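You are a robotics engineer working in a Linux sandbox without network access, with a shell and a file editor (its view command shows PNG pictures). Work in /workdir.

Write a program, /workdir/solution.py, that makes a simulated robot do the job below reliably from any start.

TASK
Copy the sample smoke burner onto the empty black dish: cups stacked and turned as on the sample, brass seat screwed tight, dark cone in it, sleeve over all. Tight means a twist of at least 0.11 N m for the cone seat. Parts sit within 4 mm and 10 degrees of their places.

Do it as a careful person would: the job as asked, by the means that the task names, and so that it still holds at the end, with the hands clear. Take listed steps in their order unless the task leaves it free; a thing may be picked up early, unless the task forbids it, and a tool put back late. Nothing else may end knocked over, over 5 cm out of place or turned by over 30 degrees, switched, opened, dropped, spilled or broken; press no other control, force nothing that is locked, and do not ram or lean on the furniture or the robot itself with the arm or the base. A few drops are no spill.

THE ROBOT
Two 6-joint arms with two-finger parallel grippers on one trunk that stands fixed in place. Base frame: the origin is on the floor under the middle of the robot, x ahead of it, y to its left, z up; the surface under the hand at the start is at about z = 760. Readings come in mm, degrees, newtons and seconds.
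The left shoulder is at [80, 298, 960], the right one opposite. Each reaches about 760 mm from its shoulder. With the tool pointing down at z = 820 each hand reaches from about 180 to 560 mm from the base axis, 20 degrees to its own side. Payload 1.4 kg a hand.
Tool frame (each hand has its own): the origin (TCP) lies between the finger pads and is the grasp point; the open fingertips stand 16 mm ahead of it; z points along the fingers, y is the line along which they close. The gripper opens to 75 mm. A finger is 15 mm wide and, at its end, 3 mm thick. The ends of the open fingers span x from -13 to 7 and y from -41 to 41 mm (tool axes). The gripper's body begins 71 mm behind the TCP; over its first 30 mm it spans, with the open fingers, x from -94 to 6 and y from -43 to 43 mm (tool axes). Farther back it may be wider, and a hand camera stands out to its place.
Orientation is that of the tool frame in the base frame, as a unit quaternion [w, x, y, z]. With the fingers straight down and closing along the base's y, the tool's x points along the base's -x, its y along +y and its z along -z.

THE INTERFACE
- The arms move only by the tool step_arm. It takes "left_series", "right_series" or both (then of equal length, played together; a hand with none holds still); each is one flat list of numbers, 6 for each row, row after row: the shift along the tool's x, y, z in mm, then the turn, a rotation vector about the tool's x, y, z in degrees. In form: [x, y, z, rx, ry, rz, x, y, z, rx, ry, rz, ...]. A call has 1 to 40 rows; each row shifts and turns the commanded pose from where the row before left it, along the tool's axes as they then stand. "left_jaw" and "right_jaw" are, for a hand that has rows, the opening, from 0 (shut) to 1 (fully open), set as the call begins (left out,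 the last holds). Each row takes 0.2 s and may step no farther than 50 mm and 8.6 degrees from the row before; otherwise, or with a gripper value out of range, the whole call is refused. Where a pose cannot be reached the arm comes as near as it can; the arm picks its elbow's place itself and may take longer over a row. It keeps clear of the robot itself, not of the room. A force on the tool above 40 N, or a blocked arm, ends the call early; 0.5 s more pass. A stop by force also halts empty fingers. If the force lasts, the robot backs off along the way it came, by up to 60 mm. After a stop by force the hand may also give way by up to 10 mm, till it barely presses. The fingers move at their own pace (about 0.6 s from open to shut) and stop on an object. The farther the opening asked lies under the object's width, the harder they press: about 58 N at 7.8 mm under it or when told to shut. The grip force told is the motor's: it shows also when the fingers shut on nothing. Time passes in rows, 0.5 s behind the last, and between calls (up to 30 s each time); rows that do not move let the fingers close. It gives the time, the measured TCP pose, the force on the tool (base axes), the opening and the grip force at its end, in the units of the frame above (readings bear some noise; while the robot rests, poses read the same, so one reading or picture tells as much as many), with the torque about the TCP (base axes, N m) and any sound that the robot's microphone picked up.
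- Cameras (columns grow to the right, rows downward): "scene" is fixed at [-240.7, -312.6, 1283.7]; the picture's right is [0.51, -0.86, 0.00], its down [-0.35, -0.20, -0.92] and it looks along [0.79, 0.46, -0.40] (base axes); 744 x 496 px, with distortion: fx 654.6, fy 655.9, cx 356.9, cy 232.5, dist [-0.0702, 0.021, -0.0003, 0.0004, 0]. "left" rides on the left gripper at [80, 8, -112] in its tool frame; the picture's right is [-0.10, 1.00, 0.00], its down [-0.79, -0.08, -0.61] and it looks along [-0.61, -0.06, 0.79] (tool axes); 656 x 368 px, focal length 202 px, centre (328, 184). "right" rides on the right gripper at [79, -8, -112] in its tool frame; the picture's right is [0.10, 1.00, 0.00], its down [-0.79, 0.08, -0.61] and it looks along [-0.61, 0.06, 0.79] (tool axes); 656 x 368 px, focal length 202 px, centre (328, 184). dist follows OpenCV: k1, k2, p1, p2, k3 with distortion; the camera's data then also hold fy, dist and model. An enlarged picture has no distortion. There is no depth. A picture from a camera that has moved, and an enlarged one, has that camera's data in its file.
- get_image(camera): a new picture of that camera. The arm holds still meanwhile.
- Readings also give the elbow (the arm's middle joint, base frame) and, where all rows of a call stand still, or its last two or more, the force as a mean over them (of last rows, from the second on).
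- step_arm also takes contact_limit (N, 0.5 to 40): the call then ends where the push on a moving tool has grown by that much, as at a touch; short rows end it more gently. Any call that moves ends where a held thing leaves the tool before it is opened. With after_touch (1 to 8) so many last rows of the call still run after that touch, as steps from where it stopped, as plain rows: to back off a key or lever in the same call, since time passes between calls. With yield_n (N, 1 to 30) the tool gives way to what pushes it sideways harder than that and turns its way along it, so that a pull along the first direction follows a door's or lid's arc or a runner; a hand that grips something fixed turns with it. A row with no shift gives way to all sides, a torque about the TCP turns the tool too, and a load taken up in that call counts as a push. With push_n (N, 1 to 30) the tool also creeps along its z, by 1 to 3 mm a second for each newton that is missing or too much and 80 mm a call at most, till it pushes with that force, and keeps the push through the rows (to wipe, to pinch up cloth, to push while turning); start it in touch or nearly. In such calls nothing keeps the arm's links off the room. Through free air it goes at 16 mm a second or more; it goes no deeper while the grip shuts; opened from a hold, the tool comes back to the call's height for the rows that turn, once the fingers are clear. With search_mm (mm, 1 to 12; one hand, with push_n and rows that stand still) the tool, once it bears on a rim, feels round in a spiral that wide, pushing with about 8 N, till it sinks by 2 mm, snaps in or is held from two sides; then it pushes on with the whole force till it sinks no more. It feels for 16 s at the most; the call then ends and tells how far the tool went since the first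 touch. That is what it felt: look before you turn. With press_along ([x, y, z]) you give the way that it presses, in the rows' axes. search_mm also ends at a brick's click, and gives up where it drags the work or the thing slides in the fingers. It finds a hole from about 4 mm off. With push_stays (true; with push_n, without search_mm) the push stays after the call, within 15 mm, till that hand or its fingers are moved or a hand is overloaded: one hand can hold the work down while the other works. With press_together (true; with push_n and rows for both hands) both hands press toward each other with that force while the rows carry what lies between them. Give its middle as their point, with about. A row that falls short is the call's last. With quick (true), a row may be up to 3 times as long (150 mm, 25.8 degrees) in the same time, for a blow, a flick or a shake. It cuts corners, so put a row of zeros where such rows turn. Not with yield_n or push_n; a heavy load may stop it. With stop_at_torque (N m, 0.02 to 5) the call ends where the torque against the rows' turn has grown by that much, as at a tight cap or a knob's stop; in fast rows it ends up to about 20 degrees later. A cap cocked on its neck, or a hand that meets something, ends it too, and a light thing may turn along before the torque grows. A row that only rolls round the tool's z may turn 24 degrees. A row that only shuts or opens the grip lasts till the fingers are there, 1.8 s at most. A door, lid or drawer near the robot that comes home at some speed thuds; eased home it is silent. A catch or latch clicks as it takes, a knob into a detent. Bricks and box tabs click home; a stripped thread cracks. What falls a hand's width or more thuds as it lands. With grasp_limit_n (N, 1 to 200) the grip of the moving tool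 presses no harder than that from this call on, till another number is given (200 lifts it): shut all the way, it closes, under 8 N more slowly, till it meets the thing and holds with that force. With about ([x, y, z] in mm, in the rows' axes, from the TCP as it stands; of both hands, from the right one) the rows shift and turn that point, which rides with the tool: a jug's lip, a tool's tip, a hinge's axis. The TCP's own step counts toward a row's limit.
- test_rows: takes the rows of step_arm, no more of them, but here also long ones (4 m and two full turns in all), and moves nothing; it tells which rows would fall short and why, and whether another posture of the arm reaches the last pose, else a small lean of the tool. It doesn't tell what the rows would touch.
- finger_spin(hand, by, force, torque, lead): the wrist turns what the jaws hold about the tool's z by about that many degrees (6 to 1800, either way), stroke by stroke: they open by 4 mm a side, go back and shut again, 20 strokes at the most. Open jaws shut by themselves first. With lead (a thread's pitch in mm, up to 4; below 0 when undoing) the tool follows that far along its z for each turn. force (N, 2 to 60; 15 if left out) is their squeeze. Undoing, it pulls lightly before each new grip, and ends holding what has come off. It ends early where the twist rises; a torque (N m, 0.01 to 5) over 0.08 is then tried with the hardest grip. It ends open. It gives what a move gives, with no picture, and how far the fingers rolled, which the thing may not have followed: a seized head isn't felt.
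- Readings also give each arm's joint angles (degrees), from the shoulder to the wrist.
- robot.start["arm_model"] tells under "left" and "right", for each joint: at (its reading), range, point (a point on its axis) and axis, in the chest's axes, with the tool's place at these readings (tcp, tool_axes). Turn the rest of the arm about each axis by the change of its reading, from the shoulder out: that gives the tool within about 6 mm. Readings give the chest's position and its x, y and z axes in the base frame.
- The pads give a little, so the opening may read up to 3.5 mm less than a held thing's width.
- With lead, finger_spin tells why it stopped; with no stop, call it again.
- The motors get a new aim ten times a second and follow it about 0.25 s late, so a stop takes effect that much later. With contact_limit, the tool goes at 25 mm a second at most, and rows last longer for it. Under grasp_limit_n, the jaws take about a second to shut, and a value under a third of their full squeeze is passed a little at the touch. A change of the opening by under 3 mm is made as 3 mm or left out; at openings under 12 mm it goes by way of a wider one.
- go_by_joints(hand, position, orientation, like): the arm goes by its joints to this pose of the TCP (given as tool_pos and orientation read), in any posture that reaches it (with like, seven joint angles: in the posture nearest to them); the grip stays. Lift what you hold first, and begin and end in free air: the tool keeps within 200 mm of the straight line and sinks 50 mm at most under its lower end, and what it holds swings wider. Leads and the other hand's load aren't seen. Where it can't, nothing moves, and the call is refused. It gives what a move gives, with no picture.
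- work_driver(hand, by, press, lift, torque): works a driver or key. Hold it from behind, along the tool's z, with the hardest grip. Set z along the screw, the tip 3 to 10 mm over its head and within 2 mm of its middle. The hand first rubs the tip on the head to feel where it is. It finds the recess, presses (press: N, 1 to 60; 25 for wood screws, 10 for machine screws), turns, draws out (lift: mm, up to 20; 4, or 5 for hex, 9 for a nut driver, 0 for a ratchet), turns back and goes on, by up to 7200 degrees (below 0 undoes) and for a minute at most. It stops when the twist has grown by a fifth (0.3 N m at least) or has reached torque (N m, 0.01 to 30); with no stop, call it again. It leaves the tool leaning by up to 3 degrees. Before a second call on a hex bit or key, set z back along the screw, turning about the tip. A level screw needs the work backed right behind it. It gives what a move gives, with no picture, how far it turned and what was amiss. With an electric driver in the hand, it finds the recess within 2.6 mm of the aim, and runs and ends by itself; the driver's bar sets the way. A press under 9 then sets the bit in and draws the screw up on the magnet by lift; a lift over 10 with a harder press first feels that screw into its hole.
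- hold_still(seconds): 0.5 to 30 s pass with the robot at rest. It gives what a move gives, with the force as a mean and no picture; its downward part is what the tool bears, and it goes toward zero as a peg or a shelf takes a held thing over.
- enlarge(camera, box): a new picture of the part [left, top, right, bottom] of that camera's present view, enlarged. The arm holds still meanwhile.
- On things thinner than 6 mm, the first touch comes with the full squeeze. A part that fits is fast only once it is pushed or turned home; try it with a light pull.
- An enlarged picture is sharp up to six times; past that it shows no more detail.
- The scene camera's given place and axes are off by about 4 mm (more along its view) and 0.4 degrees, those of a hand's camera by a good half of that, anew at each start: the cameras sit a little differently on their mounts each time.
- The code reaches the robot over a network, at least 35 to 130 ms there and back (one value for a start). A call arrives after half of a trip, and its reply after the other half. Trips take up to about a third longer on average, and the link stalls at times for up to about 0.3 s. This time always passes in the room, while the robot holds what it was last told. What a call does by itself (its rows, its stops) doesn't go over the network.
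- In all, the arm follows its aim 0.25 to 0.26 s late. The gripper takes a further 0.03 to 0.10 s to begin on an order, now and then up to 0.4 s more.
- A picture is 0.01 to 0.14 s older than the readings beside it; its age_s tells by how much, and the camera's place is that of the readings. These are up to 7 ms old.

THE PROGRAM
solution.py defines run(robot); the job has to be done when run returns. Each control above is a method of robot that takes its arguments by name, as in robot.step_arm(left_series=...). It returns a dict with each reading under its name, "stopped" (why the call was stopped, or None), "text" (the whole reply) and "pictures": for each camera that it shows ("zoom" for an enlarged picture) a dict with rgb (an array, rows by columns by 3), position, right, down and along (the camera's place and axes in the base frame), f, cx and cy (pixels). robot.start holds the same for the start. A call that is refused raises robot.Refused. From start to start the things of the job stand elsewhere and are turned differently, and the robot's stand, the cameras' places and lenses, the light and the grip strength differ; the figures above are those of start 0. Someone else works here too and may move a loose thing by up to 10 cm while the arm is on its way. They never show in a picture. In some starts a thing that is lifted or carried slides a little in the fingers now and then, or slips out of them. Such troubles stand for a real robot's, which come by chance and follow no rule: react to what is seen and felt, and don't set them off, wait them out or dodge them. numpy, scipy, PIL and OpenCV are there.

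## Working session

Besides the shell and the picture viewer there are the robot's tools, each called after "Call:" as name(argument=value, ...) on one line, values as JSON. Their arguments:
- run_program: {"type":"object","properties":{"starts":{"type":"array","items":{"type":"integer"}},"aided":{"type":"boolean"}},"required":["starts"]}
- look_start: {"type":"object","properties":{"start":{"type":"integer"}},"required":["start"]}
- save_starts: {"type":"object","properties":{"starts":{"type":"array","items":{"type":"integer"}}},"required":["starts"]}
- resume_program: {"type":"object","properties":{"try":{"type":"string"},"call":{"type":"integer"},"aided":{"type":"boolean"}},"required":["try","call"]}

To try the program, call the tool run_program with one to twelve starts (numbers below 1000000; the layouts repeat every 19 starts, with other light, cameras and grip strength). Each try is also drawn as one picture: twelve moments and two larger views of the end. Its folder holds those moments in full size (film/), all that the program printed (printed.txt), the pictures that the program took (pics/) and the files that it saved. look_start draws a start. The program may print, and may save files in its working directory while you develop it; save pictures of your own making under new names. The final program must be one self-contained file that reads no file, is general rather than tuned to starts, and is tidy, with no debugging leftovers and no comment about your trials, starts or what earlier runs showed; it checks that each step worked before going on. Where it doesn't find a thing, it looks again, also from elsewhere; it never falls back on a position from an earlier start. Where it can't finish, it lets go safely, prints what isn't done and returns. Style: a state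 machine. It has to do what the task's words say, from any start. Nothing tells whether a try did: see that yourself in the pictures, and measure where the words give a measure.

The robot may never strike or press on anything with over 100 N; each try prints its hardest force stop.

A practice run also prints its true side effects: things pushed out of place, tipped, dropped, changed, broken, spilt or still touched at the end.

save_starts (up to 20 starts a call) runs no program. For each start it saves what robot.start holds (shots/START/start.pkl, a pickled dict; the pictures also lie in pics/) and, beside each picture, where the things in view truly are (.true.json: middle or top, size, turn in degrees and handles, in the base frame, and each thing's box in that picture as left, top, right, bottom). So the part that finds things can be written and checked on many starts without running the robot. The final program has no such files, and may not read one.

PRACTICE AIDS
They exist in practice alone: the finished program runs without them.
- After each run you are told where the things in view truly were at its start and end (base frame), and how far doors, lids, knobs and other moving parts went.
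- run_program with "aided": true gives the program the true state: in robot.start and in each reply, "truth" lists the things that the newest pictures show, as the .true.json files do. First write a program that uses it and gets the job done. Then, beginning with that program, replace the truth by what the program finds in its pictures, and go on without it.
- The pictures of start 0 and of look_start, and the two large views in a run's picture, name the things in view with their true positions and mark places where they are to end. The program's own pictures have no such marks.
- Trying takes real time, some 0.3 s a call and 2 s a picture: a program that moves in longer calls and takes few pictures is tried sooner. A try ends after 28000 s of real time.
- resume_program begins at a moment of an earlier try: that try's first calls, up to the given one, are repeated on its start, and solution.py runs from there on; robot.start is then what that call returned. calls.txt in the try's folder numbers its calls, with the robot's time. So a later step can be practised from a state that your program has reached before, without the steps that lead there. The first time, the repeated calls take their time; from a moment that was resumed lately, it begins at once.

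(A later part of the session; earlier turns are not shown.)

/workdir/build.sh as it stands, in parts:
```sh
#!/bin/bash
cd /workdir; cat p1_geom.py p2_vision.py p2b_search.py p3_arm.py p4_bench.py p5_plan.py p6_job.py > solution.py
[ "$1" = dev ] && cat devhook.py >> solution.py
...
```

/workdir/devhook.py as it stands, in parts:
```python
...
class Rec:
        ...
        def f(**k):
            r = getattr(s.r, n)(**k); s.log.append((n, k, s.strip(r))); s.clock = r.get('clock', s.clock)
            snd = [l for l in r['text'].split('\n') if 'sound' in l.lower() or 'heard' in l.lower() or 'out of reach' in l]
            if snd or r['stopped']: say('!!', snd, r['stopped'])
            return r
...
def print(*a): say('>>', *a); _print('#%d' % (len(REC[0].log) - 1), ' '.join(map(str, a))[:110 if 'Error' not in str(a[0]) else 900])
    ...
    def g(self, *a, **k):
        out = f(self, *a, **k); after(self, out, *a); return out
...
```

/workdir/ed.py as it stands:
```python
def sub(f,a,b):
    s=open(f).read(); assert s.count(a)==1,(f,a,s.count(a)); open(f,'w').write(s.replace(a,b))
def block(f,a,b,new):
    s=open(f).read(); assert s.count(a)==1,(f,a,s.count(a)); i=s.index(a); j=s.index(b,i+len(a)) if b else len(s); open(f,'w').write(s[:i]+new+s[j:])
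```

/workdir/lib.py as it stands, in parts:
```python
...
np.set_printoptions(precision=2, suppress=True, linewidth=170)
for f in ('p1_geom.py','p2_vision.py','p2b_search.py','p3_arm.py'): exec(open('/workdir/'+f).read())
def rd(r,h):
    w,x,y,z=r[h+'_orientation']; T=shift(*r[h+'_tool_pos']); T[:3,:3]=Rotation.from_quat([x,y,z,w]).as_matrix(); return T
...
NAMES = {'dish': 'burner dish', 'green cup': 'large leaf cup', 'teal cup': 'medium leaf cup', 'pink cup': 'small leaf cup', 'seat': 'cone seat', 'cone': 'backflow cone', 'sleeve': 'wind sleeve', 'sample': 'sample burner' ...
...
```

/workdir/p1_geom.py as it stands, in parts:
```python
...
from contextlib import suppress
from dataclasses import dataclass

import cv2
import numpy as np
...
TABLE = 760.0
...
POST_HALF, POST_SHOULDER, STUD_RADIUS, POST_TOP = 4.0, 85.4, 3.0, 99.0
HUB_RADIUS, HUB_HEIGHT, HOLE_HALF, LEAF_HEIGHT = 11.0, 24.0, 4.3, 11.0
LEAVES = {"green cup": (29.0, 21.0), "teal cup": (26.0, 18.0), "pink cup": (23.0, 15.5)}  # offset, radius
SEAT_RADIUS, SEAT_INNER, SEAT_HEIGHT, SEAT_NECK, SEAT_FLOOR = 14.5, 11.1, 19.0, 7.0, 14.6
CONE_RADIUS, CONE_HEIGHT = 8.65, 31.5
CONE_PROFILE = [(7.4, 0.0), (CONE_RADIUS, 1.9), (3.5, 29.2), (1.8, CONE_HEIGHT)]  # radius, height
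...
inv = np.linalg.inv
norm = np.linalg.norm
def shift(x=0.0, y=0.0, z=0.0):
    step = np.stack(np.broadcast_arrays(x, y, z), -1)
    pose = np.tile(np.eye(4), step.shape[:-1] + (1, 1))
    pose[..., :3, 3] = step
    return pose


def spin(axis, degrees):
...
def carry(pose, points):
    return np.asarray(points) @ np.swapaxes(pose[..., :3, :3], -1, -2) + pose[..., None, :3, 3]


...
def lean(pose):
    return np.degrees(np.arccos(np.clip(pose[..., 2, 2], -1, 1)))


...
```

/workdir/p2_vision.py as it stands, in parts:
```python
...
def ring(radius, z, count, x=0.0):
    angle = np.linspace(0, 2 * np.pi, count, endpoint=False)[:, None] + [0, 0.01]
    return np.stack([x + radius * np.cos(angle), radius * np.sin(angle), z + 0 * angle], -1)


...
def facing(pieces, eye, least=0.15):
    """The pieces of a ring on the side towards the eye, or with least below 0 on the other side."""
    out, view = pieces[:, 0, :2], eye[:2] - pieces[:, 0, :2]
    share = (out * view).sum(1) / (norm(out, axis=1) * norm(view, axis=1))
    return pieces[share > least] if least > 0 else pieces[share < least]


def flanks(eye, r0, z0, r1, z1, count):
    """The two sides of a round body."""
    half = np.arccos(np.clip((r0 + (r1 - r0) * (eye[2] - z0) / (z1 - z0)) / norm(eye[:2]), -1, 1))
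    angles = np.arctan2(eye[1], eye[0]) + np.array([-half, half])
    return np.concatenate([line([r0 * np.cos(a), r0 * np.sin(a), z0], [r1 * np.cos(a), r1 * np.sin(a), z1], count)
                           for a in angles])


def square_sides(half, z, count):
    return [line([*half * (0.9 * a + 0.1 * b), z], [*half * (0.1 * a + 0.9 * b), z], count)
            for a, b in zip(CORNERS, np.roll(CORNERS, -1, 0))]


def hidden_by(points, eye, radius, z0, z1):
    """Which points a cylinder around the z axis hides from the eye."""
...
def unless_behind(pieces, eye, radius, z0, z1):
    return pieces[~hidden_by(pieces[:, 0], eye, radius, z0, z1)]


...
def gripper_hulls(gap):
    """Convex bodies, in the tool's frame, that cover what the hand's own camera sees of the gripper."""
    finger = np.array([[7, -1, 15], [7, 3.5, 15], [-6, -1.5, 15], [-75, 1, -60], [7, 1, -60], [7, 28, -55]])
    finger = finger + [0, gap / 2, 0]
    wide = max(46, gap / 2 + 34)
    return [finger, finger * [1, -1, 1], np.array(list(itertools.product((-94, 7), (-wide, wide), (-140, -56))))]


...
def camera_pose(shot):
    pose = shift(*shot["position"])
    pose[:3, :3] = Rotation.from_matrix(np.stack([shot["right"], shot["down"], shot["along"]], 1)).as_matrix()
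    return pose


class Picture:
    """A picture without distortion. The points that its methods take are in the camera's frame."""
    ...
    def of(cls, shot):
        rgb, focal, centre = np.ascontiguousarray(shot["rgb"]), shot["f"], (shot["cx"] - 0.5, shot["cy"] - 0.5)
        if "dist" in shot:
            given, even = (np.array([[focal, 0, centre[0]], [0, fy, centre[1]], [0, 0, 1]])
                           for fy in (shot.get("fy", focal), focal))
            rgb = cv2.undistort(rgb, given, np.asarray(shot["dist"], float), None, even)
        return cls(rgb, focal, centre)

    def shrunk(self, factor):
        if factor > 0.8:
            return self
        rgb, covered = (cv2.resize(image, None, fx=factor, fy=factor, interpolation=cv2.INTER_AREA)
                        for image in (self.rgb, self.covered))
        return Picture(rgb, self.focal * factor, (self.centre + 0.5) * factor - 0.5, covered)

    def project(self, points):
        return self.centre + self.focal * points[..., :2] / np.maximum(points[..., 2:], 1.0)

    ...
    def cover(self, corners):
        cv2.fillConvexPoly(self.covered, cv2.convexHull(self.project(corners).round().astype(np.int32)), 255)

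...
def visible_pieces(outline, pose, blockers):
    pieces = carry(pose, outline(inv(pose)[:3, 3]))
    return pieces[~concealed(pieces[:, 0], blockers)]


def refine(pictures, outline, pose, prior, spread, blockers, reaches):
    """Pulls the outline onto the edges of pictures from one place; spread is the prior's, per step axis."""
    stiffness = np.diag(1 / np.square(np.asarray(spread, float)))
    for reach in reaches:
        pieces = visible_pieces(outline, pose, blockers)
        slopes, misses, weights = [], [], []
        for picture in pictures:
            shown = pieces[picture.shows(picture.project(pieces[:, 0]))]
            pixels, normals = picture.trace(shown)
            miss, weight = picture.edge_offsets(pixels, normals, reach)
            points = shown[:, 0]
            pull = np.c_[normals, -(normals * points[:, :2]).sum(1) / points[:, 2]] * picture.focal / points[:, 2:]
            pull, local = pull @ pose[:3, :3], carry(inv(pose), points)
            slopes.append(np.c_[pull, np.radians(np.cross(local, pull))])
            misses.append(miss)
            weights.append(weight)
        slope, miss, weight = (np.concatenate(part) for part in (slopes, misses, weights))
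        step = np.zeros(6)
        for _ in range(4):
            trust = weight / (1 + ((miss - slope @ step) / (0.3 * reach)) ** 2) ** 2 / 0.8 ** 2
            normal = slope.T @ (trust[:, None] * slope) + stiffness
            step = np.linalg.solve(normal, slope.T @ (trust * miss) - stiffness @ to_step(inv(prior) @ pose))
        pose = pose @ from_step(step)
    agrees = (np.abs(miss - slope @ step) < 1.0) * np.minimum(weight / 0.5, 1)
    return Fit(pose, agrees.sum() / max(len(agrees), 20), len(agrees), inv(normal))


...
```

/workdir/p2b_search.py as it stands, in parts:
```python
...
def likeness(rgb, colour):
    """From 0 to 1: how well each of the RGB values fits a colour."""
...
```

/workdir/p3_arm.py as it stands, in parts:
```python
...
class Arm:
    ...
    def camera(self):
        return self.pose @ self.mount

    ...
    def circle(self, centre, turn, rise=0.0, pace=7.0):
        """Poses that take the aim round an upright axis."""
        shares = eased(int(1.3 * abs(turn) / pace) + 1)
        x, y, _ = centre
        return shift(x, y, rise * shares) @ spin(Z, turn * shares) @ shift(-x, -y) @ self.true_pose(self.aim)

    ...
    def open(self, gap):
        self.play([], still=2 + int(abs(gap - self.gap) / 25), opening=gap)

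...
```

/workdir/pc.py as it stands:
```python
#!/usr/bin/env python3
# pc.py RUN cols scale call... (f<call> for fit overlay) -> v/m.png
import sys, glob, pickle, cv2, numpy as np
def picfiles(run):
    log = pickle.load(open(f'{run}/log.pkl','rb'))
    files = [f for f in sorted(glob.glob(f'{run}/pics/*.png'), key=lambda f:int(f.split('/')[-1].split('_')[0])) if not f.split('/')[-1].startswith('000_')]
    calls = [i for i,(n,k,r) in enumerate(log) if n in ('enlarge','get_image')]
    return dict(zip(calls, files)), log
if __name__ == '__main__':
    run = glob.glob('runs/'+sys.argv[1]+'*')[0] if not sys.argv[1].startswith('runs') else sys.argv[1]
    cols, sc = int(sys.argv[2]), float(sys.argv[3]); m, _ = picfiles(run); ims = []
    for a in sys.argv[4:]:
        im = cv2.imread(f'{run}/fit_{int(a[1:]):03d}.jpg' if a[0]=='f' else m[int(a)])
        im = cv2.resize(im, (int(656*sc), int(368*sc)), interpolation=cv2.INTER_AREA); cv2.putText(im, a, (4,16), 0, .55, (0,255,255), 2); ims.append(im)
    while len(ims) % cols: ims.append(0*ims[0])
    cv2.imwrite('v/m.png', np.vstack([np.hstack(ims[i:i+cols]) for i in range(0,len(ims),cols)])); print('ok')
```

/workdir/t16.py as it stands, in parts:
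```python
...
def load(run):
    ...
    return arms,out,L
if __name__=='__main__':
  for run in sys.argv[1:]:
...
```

```bash
cd /workdir && python3 - <<'E'
import cv2,glob,numpy as np
fs=sorted(glob.glob('runs/021_start25/film/*'))
print([f.split('/')[-1] for f in fs])
ims=[cv2.resize(cv2.imread(f),(620,413)) for f in (fs[9],fs[10],fs[11])]+[cv2.resize(cv2.imread('runs/021_start25/fit_137.jpg'),(620,413))]
cv2.imwrite('v/m.png',np.vstack([np.hstack(ims[:2]),np.hstack(ims[2:])]))
E
python3 - <<'E'
import pickle,numpy as np
L=pickle.load(open('/workdir/runs/021_start25/log.pkl','rb'))
last=None
for i,(n,k,r) in enumerate(L):
    for t in r.get('truth',[]):
        if t['name']=='wind sleeve' and t['centre']!=last: last=t['centre']; print(i,r.get('clock'),t['centre'],t.get('tilt'))
for i in range(133,143):
    n,k,r=L[i]
    if n=='step_arm': print(i,r['clock'],[x for x in k if 'series' in x],r['right_tool_pos'],r['right_ft_force'])
E
```

```text
['00_0s.png', '01_13s.png', '02_34s.png', '03_44s.png', '04_66s.png', '05_82s.png', '06_104s.png', '07_116s.png', '08_142s.png', '09_161s.png', '10_191s.png', '11_206s.png']
0 0.0 [400.0, -252.0, 830.0] 0
76 65.8 [332.0, -271.0, 830.0] 0
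136 196.7 [316.0, -234.0, 849.0] 28
138 198.7 [320.0, -238.0, 847.0] 23
139 201.6 [336.0, -124.0, 851.0] 36
141 205.1 [333.0, -117.0, 851.0] 40
142 206.3 [330.0, -122.0, 851.0] 38
133 186.8 ['left_series'] [270.9, -389.4, 1003.8] [1.2, 0.0, 1.7]
135 191.2 ['left_series'] [270.8, -389.4, 1003.8] [0.9, 0.0, 0.1]
136 196.7 ['right_series'] [276.4, -181.4, 841.0] [0.6, -0.9, -1.3]
138 198.7 ['right_series'] [281.3, -185.7, 839.3] [2.4, 0.4, -1.0]
139 201.6 ['right_series'] [305.3, -57.4, 842.1] [-1.2, -2.7, 1.9]
141 205.1 ['right_series'] [301.4, -52.3, 831.4] [-8.2, -1.5, 32.7]
142 206.3 ['right_series'] [299.7, -57.0, 838.0] [-0.1, 0.8, 2.6]
```

View /workdir/v/m.png

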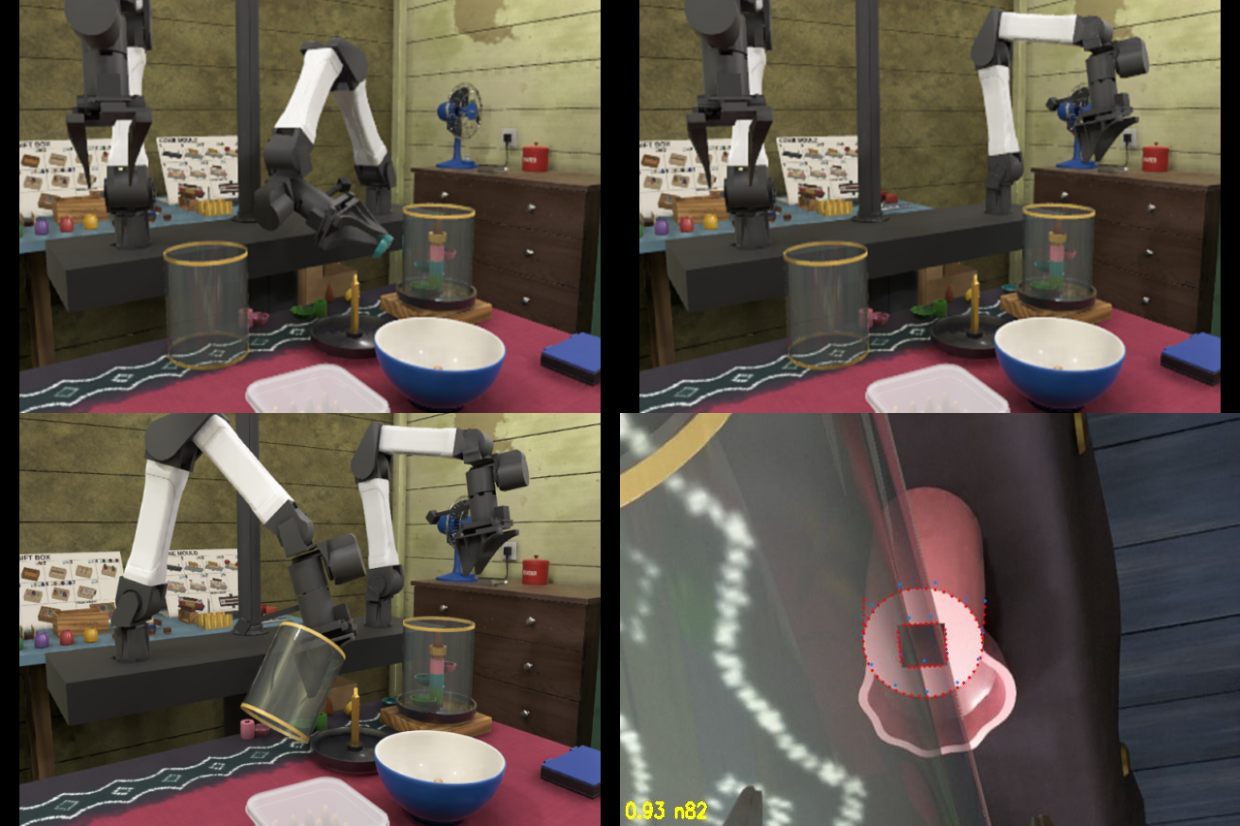

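```bash
cd /workdir && python3 - <<'E'
import cv2,glob,numpy as np
ims=[cv2.resize(cv2.imread(f'shots/{s}/pics/000_scene.png'),(600,400)) for s in (0,2,6,9)]
cv2.imwrite('v/m.png',np.vstack([np.hstack(ims[:2]),np.hstack(ims[2:])]))
E
```

```text
(no output)
```

View /workdir/v/m.png

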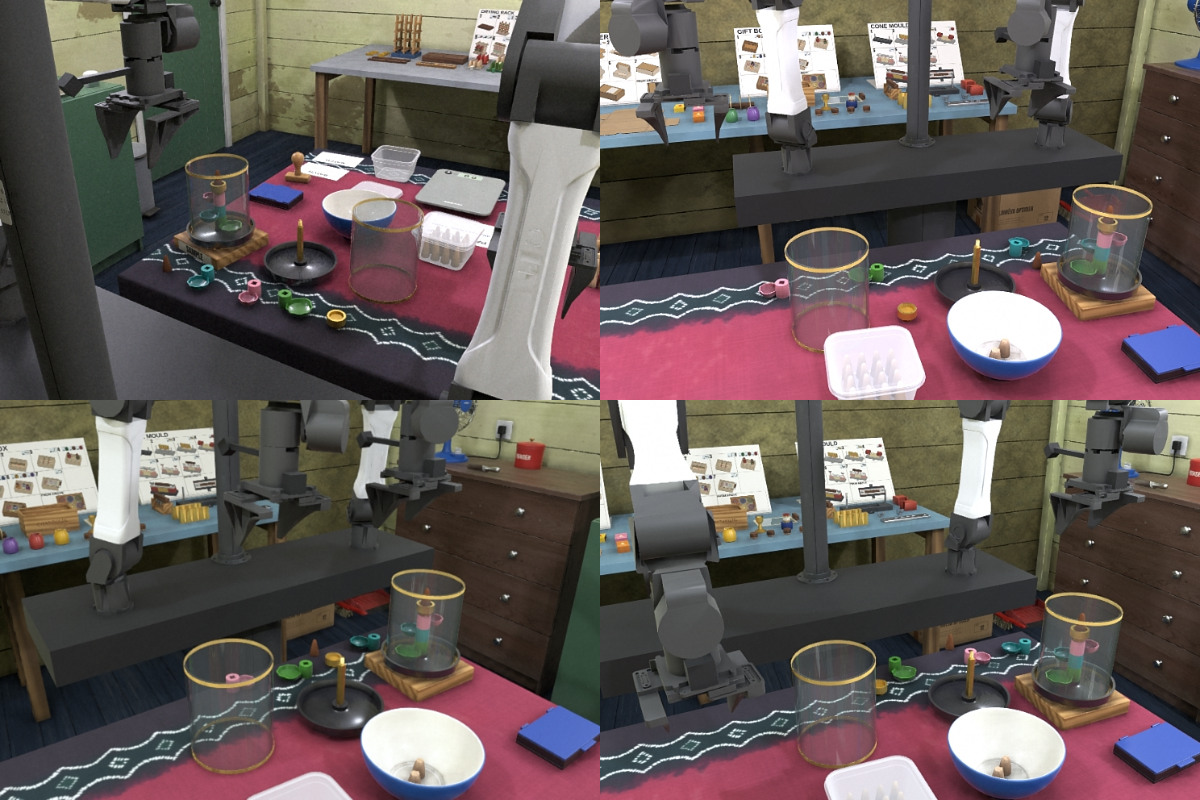

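```bash
cd /workdir && cat > t25.py <<'E'
import pickle,cv2,numpy as np
from pc import picfiles
S=[('021_start19',132),('021_start19',149),('021_start21',89),('021_start21',110),('021_start22',148),('021_start25',86)]
ims=[]
for run,c in S:
    files,L=picfiles('runs/'+run); V=[v[0] for v in pickle.load(open(f'runs/{run}/views.pkl','rb')) if v[0]>c][:3]
    for k in V[1:]:
        im=cv2.resize(cv2.imread(files[k]),(656,368))[24:344,168:488].copy(); cv2.putText(im,f'{run[-2:]}:{k}',(4,14),0,.5,(0,255,255),2); ims.append(im)
cv2.imwrite('v/m.png',np.vstack([np.hstack(ims[i:i+4]) for i in range(0,len(ims),4)]))
E
python3 t25.py
```

```text
(no output)
```

View /workdir/v/m.png

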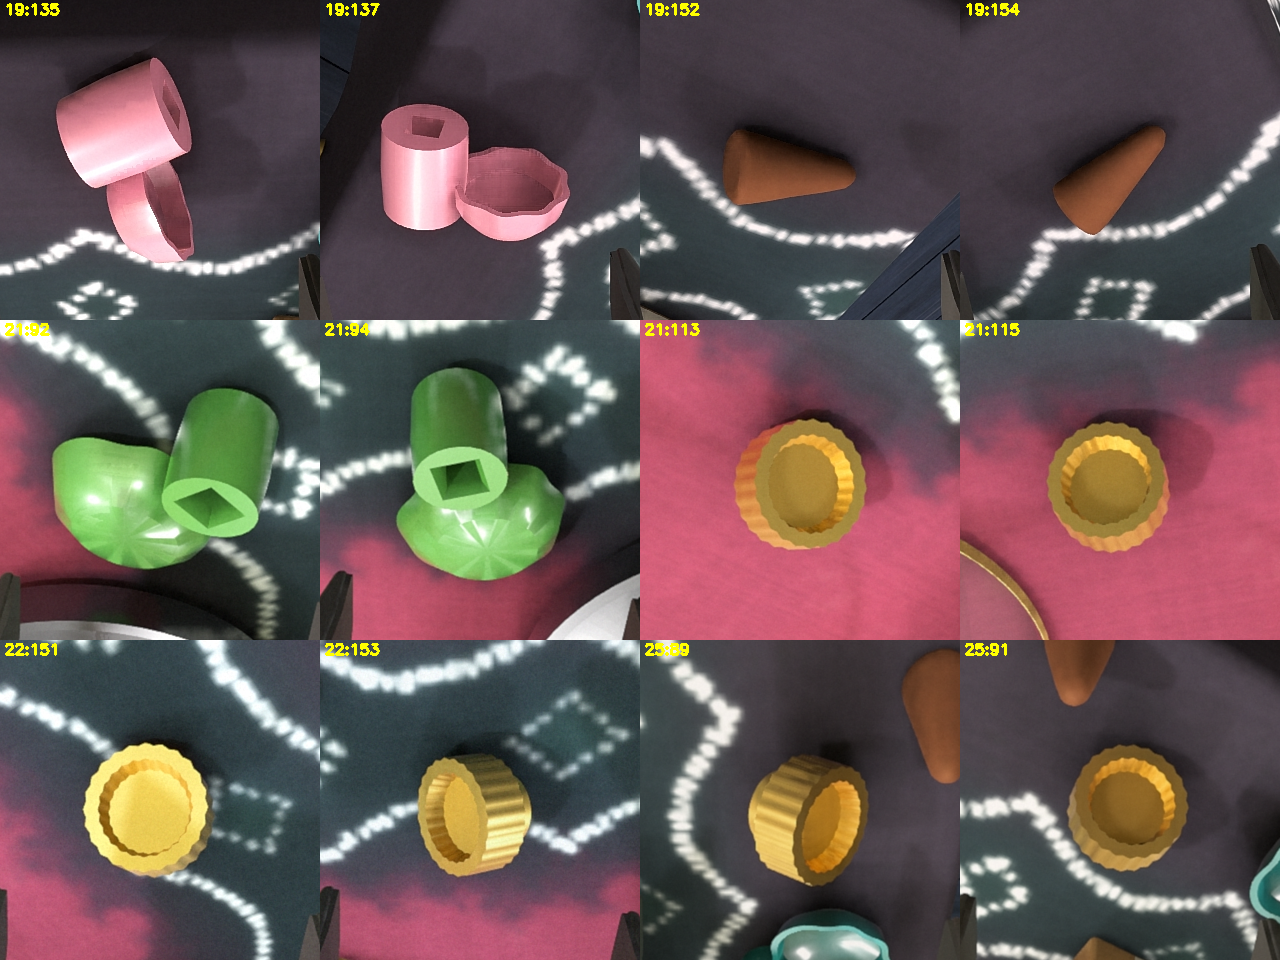

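```bash
cd /workdir && python3 - <<'E'
from ed import *
block('p2_vision.py','def cone_outline(eye):','def sleeve_rim','''def round_body(profile, count, x=0.0):
    """Points on a round body, given by pairs of radius and height."""
    return np.concatenate([ring(radius, z, count, x)[:, 0] for radius, z in profile])


def silhouette(points, eye, count):
    """The outline of the convex body around the points."""
    axis = points.mean(0) - eye
    across = np.cross(axis, [0, 0, 1]) / norm(axis[:2])
    flat = (points - eye) @ np.array([across, np.cross(axis / norm(axis), across)]).T
    flat = flat * (axis @ axis / ((points - eye) @ axis))[:, None]
    hull = cv2.convexHull(flat.astype(np.float32), returnPoints=False)[:, 0]
    hull = np.r_[hull, hull[0]]
    way = np.r_[0, np.cumsum(norm(np.diff(flat[hull], axis=0), axis=1))]
    stations = (np.arange(count)[:, None] + [0.5, 0.6]) * way[-1] / count
    return np.stack([np.interp(stations, way, points[hull, k]) for k in (X, Y, Z)], -1)


def cone_outline(eye):
    return silhouette(round_body(CONE_PROFILE, 48), eye, 60)


''')
E
cat > p2c_fallen.py <<'E'


# ---------------------------------------------------------------------------------------------------
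# Parts that have fallen and may lie any way up
# ---------------------------------------------------------------------------------------------------

@cache
def bodies(name):
    """Points on each of the convex bodies that make up a small part."""
    if name in LEAVES:
        offset, radius = LEAVES[name]
        leaf = [(0.68 * radius, 0), (0.88 * radius, 4), (radius, LEAF_HEIGHT)]
        return [round_body([(HUB_RADIUS, 0), (HUB_RADIUS, HUB_HEIGHT)], 36), round_body(leaf, 36, offset)]
    if name == "seat":
        return [round_body([(SEAT_RADIUS, SEAT_NECK), (SEAT_RADIUS, SEAT_HEIGHT)], 36),
                round_body([(NECK_RADIUS, 0), (NECK_RADIUS, SEAT_NECK)], 36)]
    return [round_body(CONE_PROFILE, 36)]


def middle_of(name):
    return np.mean([body.mean(0) for body in bodies(name)], 0) if name != "cone" else np.array([0, 0, 12.0])


def underside(name, pose):
    """The height of a part's lowest point."""
    return carry(pose, np.concatenate(bodies(name)))[..., 2].min(-1)


def fallen_outline(name, eye):
    """A small part's outline from any side."""
    if name == "cone":
        return cone_outline(eye)
    above = eye[2] > 12
    if name == "seat":
        face = [ring(SEAT_RADIUS, SEAT_HEIGHT, 53), ring(SEAT_INNER, SEAT_HEIGHT, 41)]
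        face = face + [facing(ring(SEAT_INNER, SEAT_FLOOR, 31), eye, -0.5)] if above else face[:1] + [ring(3.2, 0, 16)]
        pieces = np.concatenate([*face, ring(SEAT_RADIUS, SEAT_NECK, 53), ring(NECK_RADIUS, 0, 33),
                                 flanks(eye, SEAT_RADIUS, SEAT_NECK, SEAT_RADIUS, SEAT_HEIGHT, 6),
                                 flanks(eye, NECK_RADIUS, 0, NECK_RADIUS, SEAT_NECK, 4)])
        recess = (pieces[:, 0, 2] == SEAT_FLOOR) & (norm(pieces[:, 0, :2], axis=1) < SEAT_INNER + 1)
        hidden = (hidden_by(pieces[:, 0], eye, SEAT_RADIUS - 0.3, SEAT_NECK + 0.3, SEAT_HEIGHT - 0.3)
                  | hidden_by(pieces[:, 0], eye, NECK_RADIUS - 0.3, 0.3, SEAT_NECK))
        return pieces[~hidden | recess & (eye[2] > 0.3 * norm(eye))]
    offset, radius = LEAVES[name]
    hub = np.concatenate([ring(HUB_RADIUS, 0, 36), ring(HUB_RADIUS, HUB_HEIGHT, 36),
                          *(square_sides(HOLE_HALF, HUB_HEIGHT, 5) if above else square_sides(HOLE_MOUTH, 0, 6)),
                          flanks(eye, HUB_RADIUS, 0, HUB_RADIUS, HUB_HEIGHT, 12)])
    hub = hub[~hidden_by(hub[:, 0] - [offset, 0, 0], eye - [offset, 0, 0], 0.9 * radius, 0, LEAF_HEIGHT)]
    leaf = [silhouette(bodies(name)[1], eye, 30)] + above * [facing(ring(radius, LEAF_HEIGHT, 20), eye) + [offset, 0, 0]]
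    return unless_behind(np.concatenate([hub, *leaf]), eye, HUB_RADIUS - 0.3, 0.3, HUB_HEIGHT - 0.3)


def tumbles(name):
    """Turns that lay a part every way up."""
    return np.array([spin(Z, yaw) @ spin(Y, tip) @ spin(Z, roll) for tip in range(0, 181, 18)
                     for yaw in np.linspace(0, 360, 1 + int(16 * np.sin(np.radians(tip))), endpoint=False)
                     for roll in (range(0, 360, 30) if name in LEAVES else [0])])


def colour_map(picture, name):
    return likeness(picture.rgb, {"seat": "brass", "cone": "brown"}.get(name, name)) * (picture.covered == 0)


def overlap(picture, colours, name, pose):
    """How well the part's shape, at a pose in the camera's frame, covers the patch of its colour and no more."""
    shape = Picture(picture.rgb, picture.focal, picture.centre)
    for body in bodies(name):
        shape.cover(carry(pose, body))
    inside = (shape.covered > 0) & (picture.covered == 0)
    both = colours[inside].sum()
    return both / (inside.sum() + colours.sum() - both + 1e-9)


def fit_fallen(picture, camera, name, point, floor):
    """The pose (base frame) and the merit of the best fit of a part that lies on the floor near the point."""
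    seen = carry(inv(camera), [point])[0]
    sharp, small = (picture.shrunk(detail * seen[2] / picture.focal) for detail in (2.8, 1.3))
    colours = colour_map(small, name)
    rows, columns = np.indices(colours.shape)
    pixels, size = np.dstack([columns, rows]), 1.3 * np.ptp(np.concatenate(bodies(name)), axis=0).max()
    centre = small.project(seen)
    for _ in range(5):
        near = colours * (norm(pixels - centre, axis=2) < 0.7 * size)
        centre = (near[..., None] * pixels).sum((0, 1)) / (near.sum() + 1e-9)
    poses = tumbles(name) @ shift(*-middle_of(name))
    ray = camera[:3, :3] @ small.ray(centre)
    spots = camera[:3, 3] + ray * ((floor - underside(name, poses) - camera[2, 3]) / ray[2])[:, None]
    guesses = sorted(inv(camera) @ shift(*spots.T) @ poses, key=lambda guess: -overlap(small, near, name, guess))
    outline, spread, fits = partial(fallen_outline, name), [5, 5, 5, 15, 15, 15], []
    for guess in guesses[:100]:
        rough = refine([small], outline, guess, guess, spread, (), (5, 4, 3, 2))
        fit = refine([sharp], outline, rough.pose, guess, spread, (), (4, 3, 2, 2))
        fits.append((fit.support * np.sqrt(overlap(small, near, name, fit.pose)), camera @ fit.pose))
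    return max(fits, key=lambda fit: fit[0])
E
python3 - <<'E'
from ed import *
sub('p1_geom.py',"from dataclasses import dataclass\n","from dataclasses import dataclass\nfrom functools import cache, partial\n")
sub('p1_geom.py',"HUB_RADIUS, HUB_HEIGHT, HOLE_HALF, LEAF_HEIGHT = 11.0, 24.0, 4.3, 11.0","HUB_RADIUS, HUB_HEIGHT, HOLE_HALF, HOLE_MOUTH, LEAF_HEIGHT = 11.0, 24.0, 4.3, 6.0, 11.0")
sub('p1_geom.py',"SEAT_RADIUS, SEAT_INNER, SEAT_HEIGHT, SEAT_NECK, SEAT_FLOOR = 14.5, 11.1, 19.0, 7.0, 14.6","SEAT_RADIUS, SEAT_INNER, NECK_RADIUS = 14.5, 11.1, 9.0\nSEAT_HEIGHT, SEAT_NECK, SEAT_FLOOR = 19.0, 7.0, 14.6")
sub('lib.py',"'p2b_search.py',","'p2b_search.py','p2c_fallen.py',")
sub('build.sh',"p2b_search.py ","p2b_search.py p2c_fallen.py ")
E
cat > t26.py <<'E'
from t16 import *
from pc import picfiles
import time, multiprocessing as mp
def samples():
    for run in sorted(glob.glob('runs/02[01]_*')):
        files,L=picfiles(run); V=pickle.load(open(run+'/views.pkl','rb'))
        for call,name,hand,cam,gap,held in V:
            if held is not None or L[call][0]!='enlarge': continue
            t=[t for t in L[call][2].get('truth',[]) if t['name']==NAMES[name]]
            if t: yield run,call,name,hand,cam,gap,t[0],files[call],dict(list(L[call][2]['pictures'].values())[0]),L[0][2]
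def one(a):
    run,call,name,hand,cam,gap,t,f,shot,st=a
    shot['rgb']=cv2.imread(f)[:,:,::-1].copy(); p=Picture.of(shot)
    mount=inv(rd(st,hand))@camera_pose(st['pictures'][hand])
    for hull in gripper_hulls(gap): p.cover(carry(inv(mount),hull))
    t0=time.time(); m,P=fit_fallen(p,cam,name,np.array(t['centre'])+[4,-4,0],TABLE); t0=time.time()-t0
    c=np.concatenate(bodies(name)); c=carry(P,[(c.min(0)+c.max(0))/2])[0]
    im=p.rgb[:,:,::-1].copy(); T=inv(cam)@P
    for u in p.project(visible_pieces(partial(fallen_outline,name),T,[])[:,0]): cv2.circle(im,tuple(int(x*16) for x in u),14,(0,0,255),-1,cv2.LINE_AA,4)
    u=p.project(carry(inv(cam),[t['centre']]))[0]; r=38*p.focal/T[2,3]
    im=cv2.warpAffine(im,np.array([[100/r,0,100-100/r*u[0]],[0,100/r,100-100/r*u[1]]]),(200,200)); cv2.putText(im,f'{run[-2:]}:{call} {m:.2f} {lean(P):.0f}/{t["tilt"]}',(2,12),0,.42,(0,255,255),1)
    return f'{run[-2:]}:{call} {name} m {m:.2f} lean {lean(P):.0f}/{t["tilt"]} d {(c-t["centre"]).round(0)} low {underside(name,P)-TABLE:.0f} {t0:.1f}s',im,t['tilt'],abs(lean(P)-t['tilt']),m
if __name__=='__main__':
    cv2.setNumThreads(1)
    S=[s for s in samples() if len(sys.argv)>1 or s[6]['tilt']]
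    with mp.Pool(mp.cpu_count()) as pool: R_=pool.map(one,S)
    bad=[r for r in R_ if r[3]>10 or r[4]<.55]
    print(len(R_),'bad',len(bad),'merits',np.percentile([r[4] for r in R_],[0,10,50,90]).round(2))
    for r in bad: print(r[0])
    print(R_[0][0])
    ims=[r[1] for r in (bad if len(sys.argv)>1 else R_)][:42]
    while len(ims)%7 or not ims: ims.append(np.zeros((200,200,3),np.uint8))
    cv2.imwrite('v/m.png',np.vstack([np.hstack(ims[i:i+7]) for i in range(0,len(ims),7)]))
E
nproc; OMP_NUM_THREADS=1 OPENBLAS_NUM_THREADS=1 python3 t26.py
```

```text
2multiprocessing.pool.RemoteTraceback: 
"""
Traceback (most recent call last):
  File "/workdir/t26.py", line 16, in one
    t0=time.time(); m,P=fit_fallen(p,cam,name,np.array(t['centre'])+[4,-4,0],TABLE); t0=time.time()-t0
                        ~~~~~~~~~~^^^^^^^^^^^^^^^^^^^^^^^^^^^^^^^^^^^^^^^^^^^^^^^^^
  File "<string>", line 91, in fit_fallen
  File "<string>", line 254, in refine
  File "<string>", line 246, in visible_pieces
  File "<string>", line 49, in fallen_outline
TypeError: can't multiply sequence by non-int of type 'numpy.bool'
"""

The above exception was the direct cause of the following exception:

Traceback (most recent call last):
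  File "/workdir/t26.py", line 26, in <module>
    with mp.Pool(mp.cpu_count()) as pool: R_=pool.map(one,S)
                                             ~~~~~~~~^^^^^^^
TypeError: can't multiply sequence by non-int of type 'numpy.bool'
```

```bash
cd /workdir && sed -i 's/    above = eye\[2\] > 12/    above = bool(eye[2] > 12)/' p2c_fallen.py && OMP_NUM_THREADS=1 OPENBLAS_NUM_THREADS=1 python3 t26.py 2>&1 | tail -20
```

```text
33 bad 8 merits [0.37 0.55 0.75 0.86]
21:94 green cup m 0.37 lean 14/163 d [-3. -2.  9.] low 0 0.9s
21:153 cone m 0.80 lean 79/101 d [ 2. -2. -1.] low -6 0.6s
22:149 seat m 0.60 lean 151/54 d [-3. -3. 11.] low 7 0.8s
22:151 seat m 0.74 lean 39/54 d [ 2. -3. -1.] low -2 0.7s
24:129 pink cup m 0.42 lean 79/90 d [-4. -4.  6.] low -1 1.3s
24:131 pink cup m 0.51 lean 96/90 d [-0. -7.  6.] low 5 1.0s
25:87 seat m 0.63 lean 124/54 d [-7. -3.  7.] low 2 0.8s
25:89 seat m 0.54 lean 50/54 d [0. 0. 1.] low 0 0.7s
20:82 pink cup m 0.80 lean 98/90 d [-8.  1. 18.] low 8 1.3s
```

View /workdir/v/m.png

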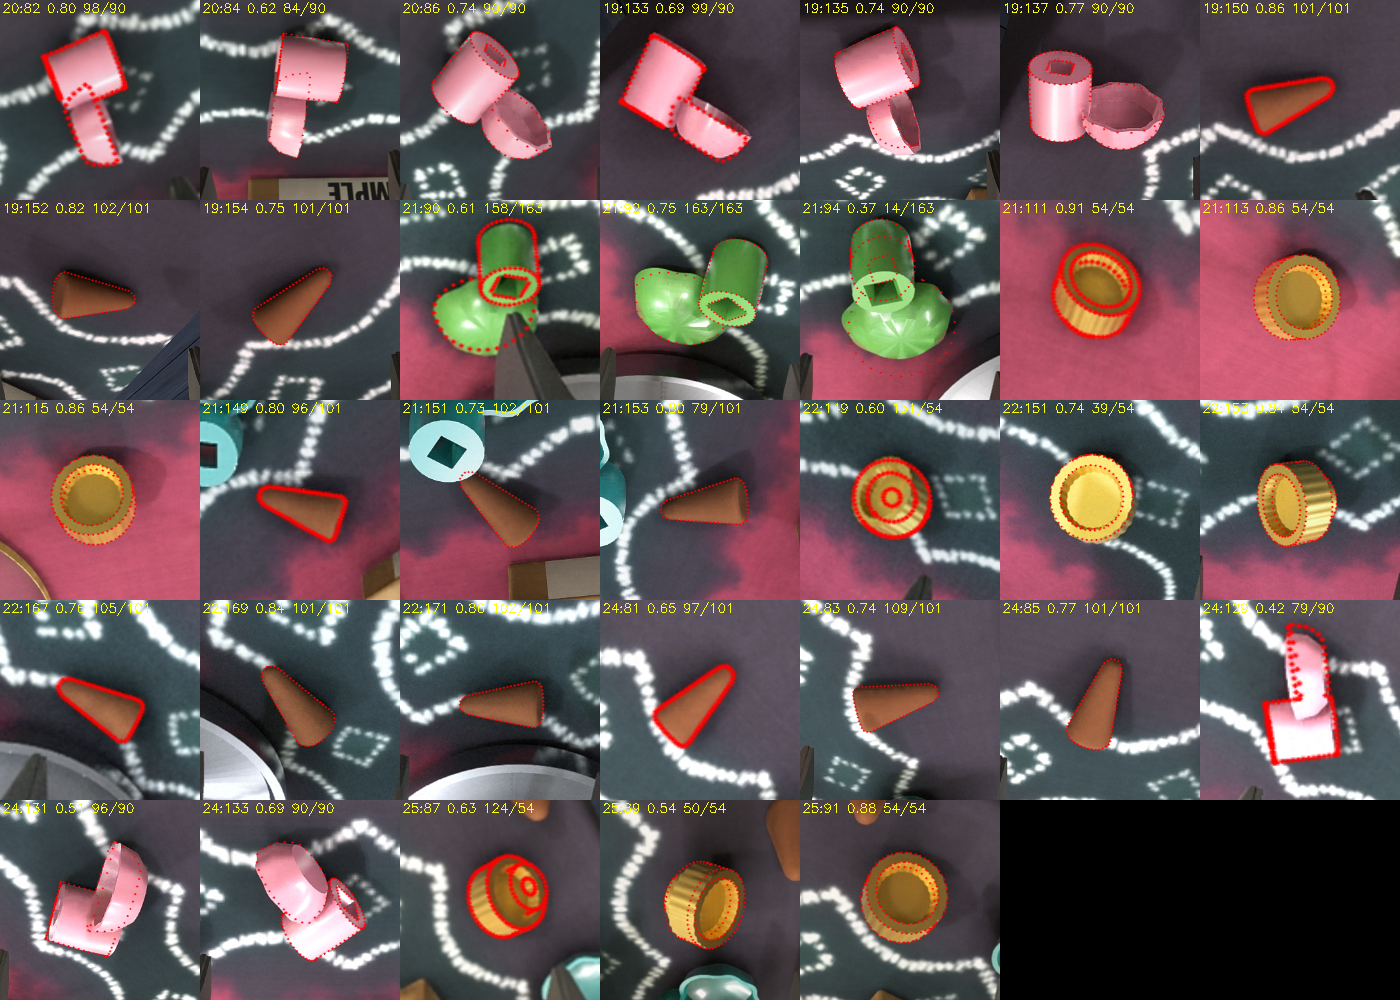

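```bash
cd /workdir && python3 - <<'E'
from ed import *
block('p2c_fallen.py','def overlap(picture',None,'''class FallenView:
    """A picture of a part that lies near a point. Poses are in the base frame."""

    def __init__(self, picture, camera, name, point, floor):
        self.camera, self.name, self.outline = camera, name, partial(fallen_outline, name)
        seen = carry(inv(camera), [point])[0]
        self.sharp, self.small = (picture.shrunk(detail * seen[2] / picture.focal) for detail in (2.8, 1.3))
        colours, centre = colour_map(self.small, name), self.small.project(seen)
        pixels = np.dstack(np.indices(colours.shape)[::-1])
        reach = 0.7 * np.ptp(np.concatenate(bodies(name)), axis=0).max() * self.small.focal / seen[2]
        for _ in range(5):
            self.patch = colours * (norm(pixels - centre, axis=2) < reach)
            centre = (self.patch[..., None] * pixels).sum((0, 1)) / (self.patch.sum() + 1e-9)
        poses, ray = tumbles(name) @ shift(*-middle_of(name)), camera[:3, :3] @ self.small.ray(centre)
        spots = camera[:3, 3] + ray * ((floor - underside(name, poses) - camera[2, 3]) / ray[2])[:, None]
        guesses = sorted(shift(*spots.T) @ poses, key=self.overlap, reverse=True)[:120]
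        self.fits = sorted((self.fit(guess, 5, 15) for guess in guesses), key=lambda fit: -fit[0])

    def overlap(self, pose):
        """How well the part's shape covers the patch of its colour and no more."""
        shape = Picture(self.small.rgb, self.small.focal, self.small.centre)
        for body in bodies(self.name):
            shape.cover(carry(inv(self.camera) @ pose, body))
        inside = (shape.covered > 0) & (self.small.covered == 0)
        both = self.patch[inside].sum()
        return both / (inside.sum() + self.patch.sum() - both + 1e-9)

    def fit(self, guess, shifted, turned):
        """The merit and the pose of the best fit about so many mm and degrees from the guess."""
        seen, spread = inv(self.camera) @ guess, 3 * [shifted] + 3 * [turned]
        rough = refine([self.small], self.outline, seen, seen, spread, (), (5, 4, 3, 2))
        fit = refine([self.sharp], self.outline, rough.pose, seen, spread, (), (4, 3, 2, 2))
        return fit.support * np.sqrt(self.overlap(self.camera @ fit.pose)), self.camera @ fit.pose


def fit_fallen(views):
    """The merit and the pose that suit several views best."""
    results = []
    for _, pose in (fit for view in views for fit in view.fits[:12]):
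        for view in 2 * views:
            pose = view.fit(pose, 2, 4)[1]
        results.append((np.mean([view.fit(pose, 1, 0.7)[0] for view in views]), pose))
    return max(results, key=lambda result: result[0])
''')
E
cat > t27.py <<'E'
from t26 import *
def group(S):
    name,t=S[0][2],S[0][6]; views=[]; t0=time.time(); ps=[]
    for run,call,name,hand,cam,gap,_,f,shot,st in S:
        shot['rgb']=cv2.imread(f)[:,:,::-1].copy(); p=Picture.of(shot); ps.append(p)
        mount=inv(rd(st,hand))@camera_pose(st['pictures'][hand])
        for hull in gripper_hulls(gap): p.cover(carry(inv(mount),hull))
        views.append(FallenView(p,cam,name,np.array(t['centre'])+[4,-4,0],TABLE))
    m,P=fit_fallen(views); t0=time.time()-t0
    c=np.concatenate(bodies(name)); c=carry(P,[(c.min(0)+c.max(0))/2])[0]
    return f'{run[-2:]}:{call} {name} n{len(S)} m {m:.2f} lean {lean(P):.0f}/{t["tilt"]} d {(c-t["centre"]).round(0)} low {underside(name,P)-TABLE:.0f} {t0:.1f}s'
if __name__=='__main__':
    cv2.setNumThreads(1); G={}
    for s in samples(): G.setdefault((s[0],s[2]),[]).append(s)
    with mp.Pool(2) as pool:
        for r in pool.map(group,sorted(G.values(),key=lambda g:(g[0][6]['tilt'],g[0][2]))): print(r)
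E
OMP_NUM_THREADS=1 OPENBLAS_NUM_THREADS=1 python3 t27.py 2>&1 | tail -40
```

```text
20:142 cone n3 m 0.87 lean 1/0 d [2. 1. 2.] low 2 4.1s
25:109 cone n3 m 0.92 lean 0/0 d [0. 1. 0.] low 0 4.1s
26:85 cone n3 m 0.93 lean 1/0 d [ 1. -2. -1.] low -1 4.2s
20:125 green cup n3 m 0.73 lean 0/0 d [1. 1. 1.] low 0 6.7s
19:85 green cup n3 m 0.70 lean 1/0 d [-1. -0.  3.] low 3 6.5s
22:106 green cup n3 m 0.71 lean 1/0 d [-1. -0.  1.] low 1 6.7s
24:109 green cup n3 m 0.74 lean 0/0 d [-0.  0.  2.] low 2 6.5s
26:153 green cup n3 m 0.72 lean 0/0 d [ 1. -3. -0.] low -0 6.4s
21:131 pink cup n3 m 0.41 lean 0/0 d [18.  5.  2.] low 2 6.5s
22:86 pink cup n3 m 0.16 lean 13/0 d [ 5.  0. -2.] low -6 6.4s
26:127 pink cup n3 m 0.75 lean 0/0 d [-1. -2.  0.] low 0 6.7s
20:106 seat n3 m 0.70 lean 0/0 d [0. 2. 2.] low 2 5.1s
19:102 seat n3 m 0.75 lean 0/0 d [ 0. -2.  2.] low 2 4.8s
20:165 teal cup n3 m 0.66 lean 0/0 d [-0. -0.  1.] low 0 6.6s
19:119 teal cup n3 m 0.68 lean 0/0 d [-1. -0.  1.] low 1 6.7s
22:131 teal cup n3 m 0.62 lean 0/0 d [-1.  1. -0.] low -0 6.5s
24:155 teal cup n3 m 0.55 lean 0/0 d [0. 1. 1.] low 1 6.4s
25:134 teal cup n3 m 0.66 lean 0/0 d [1. 0. 0.] low 0 6.6s
26:102 teal cup n3 m 0.66 lean 0/0 d [-0. -2.  1.] low 1 6.7s
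21:115 seat n3 m 0.88 lean 54/54 d [-1. -2.  3.] low 1 5.0s
22:153 seat n3 m 0.66 lean 54/54 d [-1.  0.  2.] low 1 4.9s
25:91 seat n3 m 0.87 lean 54/54 d [-0.  0.  1.] low -0 4.9s
20:86 pink cup n3 m 0.68 lean 90/90 d [1. 1. 2.] low 2 6.7s
19:137 pink cup n3 m 0.73 lean 90/90 d [-1. -1.  0.] low -0 6.4s
24:133 pink cup n3 m 0.58 lean 90/90 d [-0.  0.  1.] low 1 6.7s
19:154 cone n3 m 0.77 lean 102/101 d [ 0. -2. -0.] low -1 4.3s
21:153 cone n3 m 0.76 lean 101/101 d [ 2. -3. -1.] low -1 4.0s
22:171 cone n3 m 0.85 lean 101/101 d [1. 0. 1.] low 1 3.9s
24:85 cone n3 m 0.70 lean 100/101 d [ 1.  0. -0.] low -0 4.3s
21:94 green cup n3 m 0.75 lean 163/163 d [-0. -2.  1.] low 1 6.4s
```

```bash
cd /workdir && cat > t28.py <<'E'
from t26 import *
ims=[]
for s in samples():
    run,call,name,hand,cam,gap,t,f,shot,st=s
    if (run[-2:],call) in (('21',131),('21',129),('22',86),('22',84),('24',155),('24',131)):
        rgb=cv2.imread(f)[:,:,::-1].copy(); shot['rgb']=rgb; p=Picture.of(shot).shrunk(.5)
        a=p.rgb[:,60:-60,::-1]; m=(colour_map(p,name)[:,60:-60]*255).astype(np.uint8)
        ims.append(np.vstack([a,np.dstack([m]*3)]))
h=min(i.shape[0] for i in ims); cv2.imwrite('v/m.png',np.hstack([i[:h] for i in ims]))
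E
python3 t28.py
```

```text
(no output)
```

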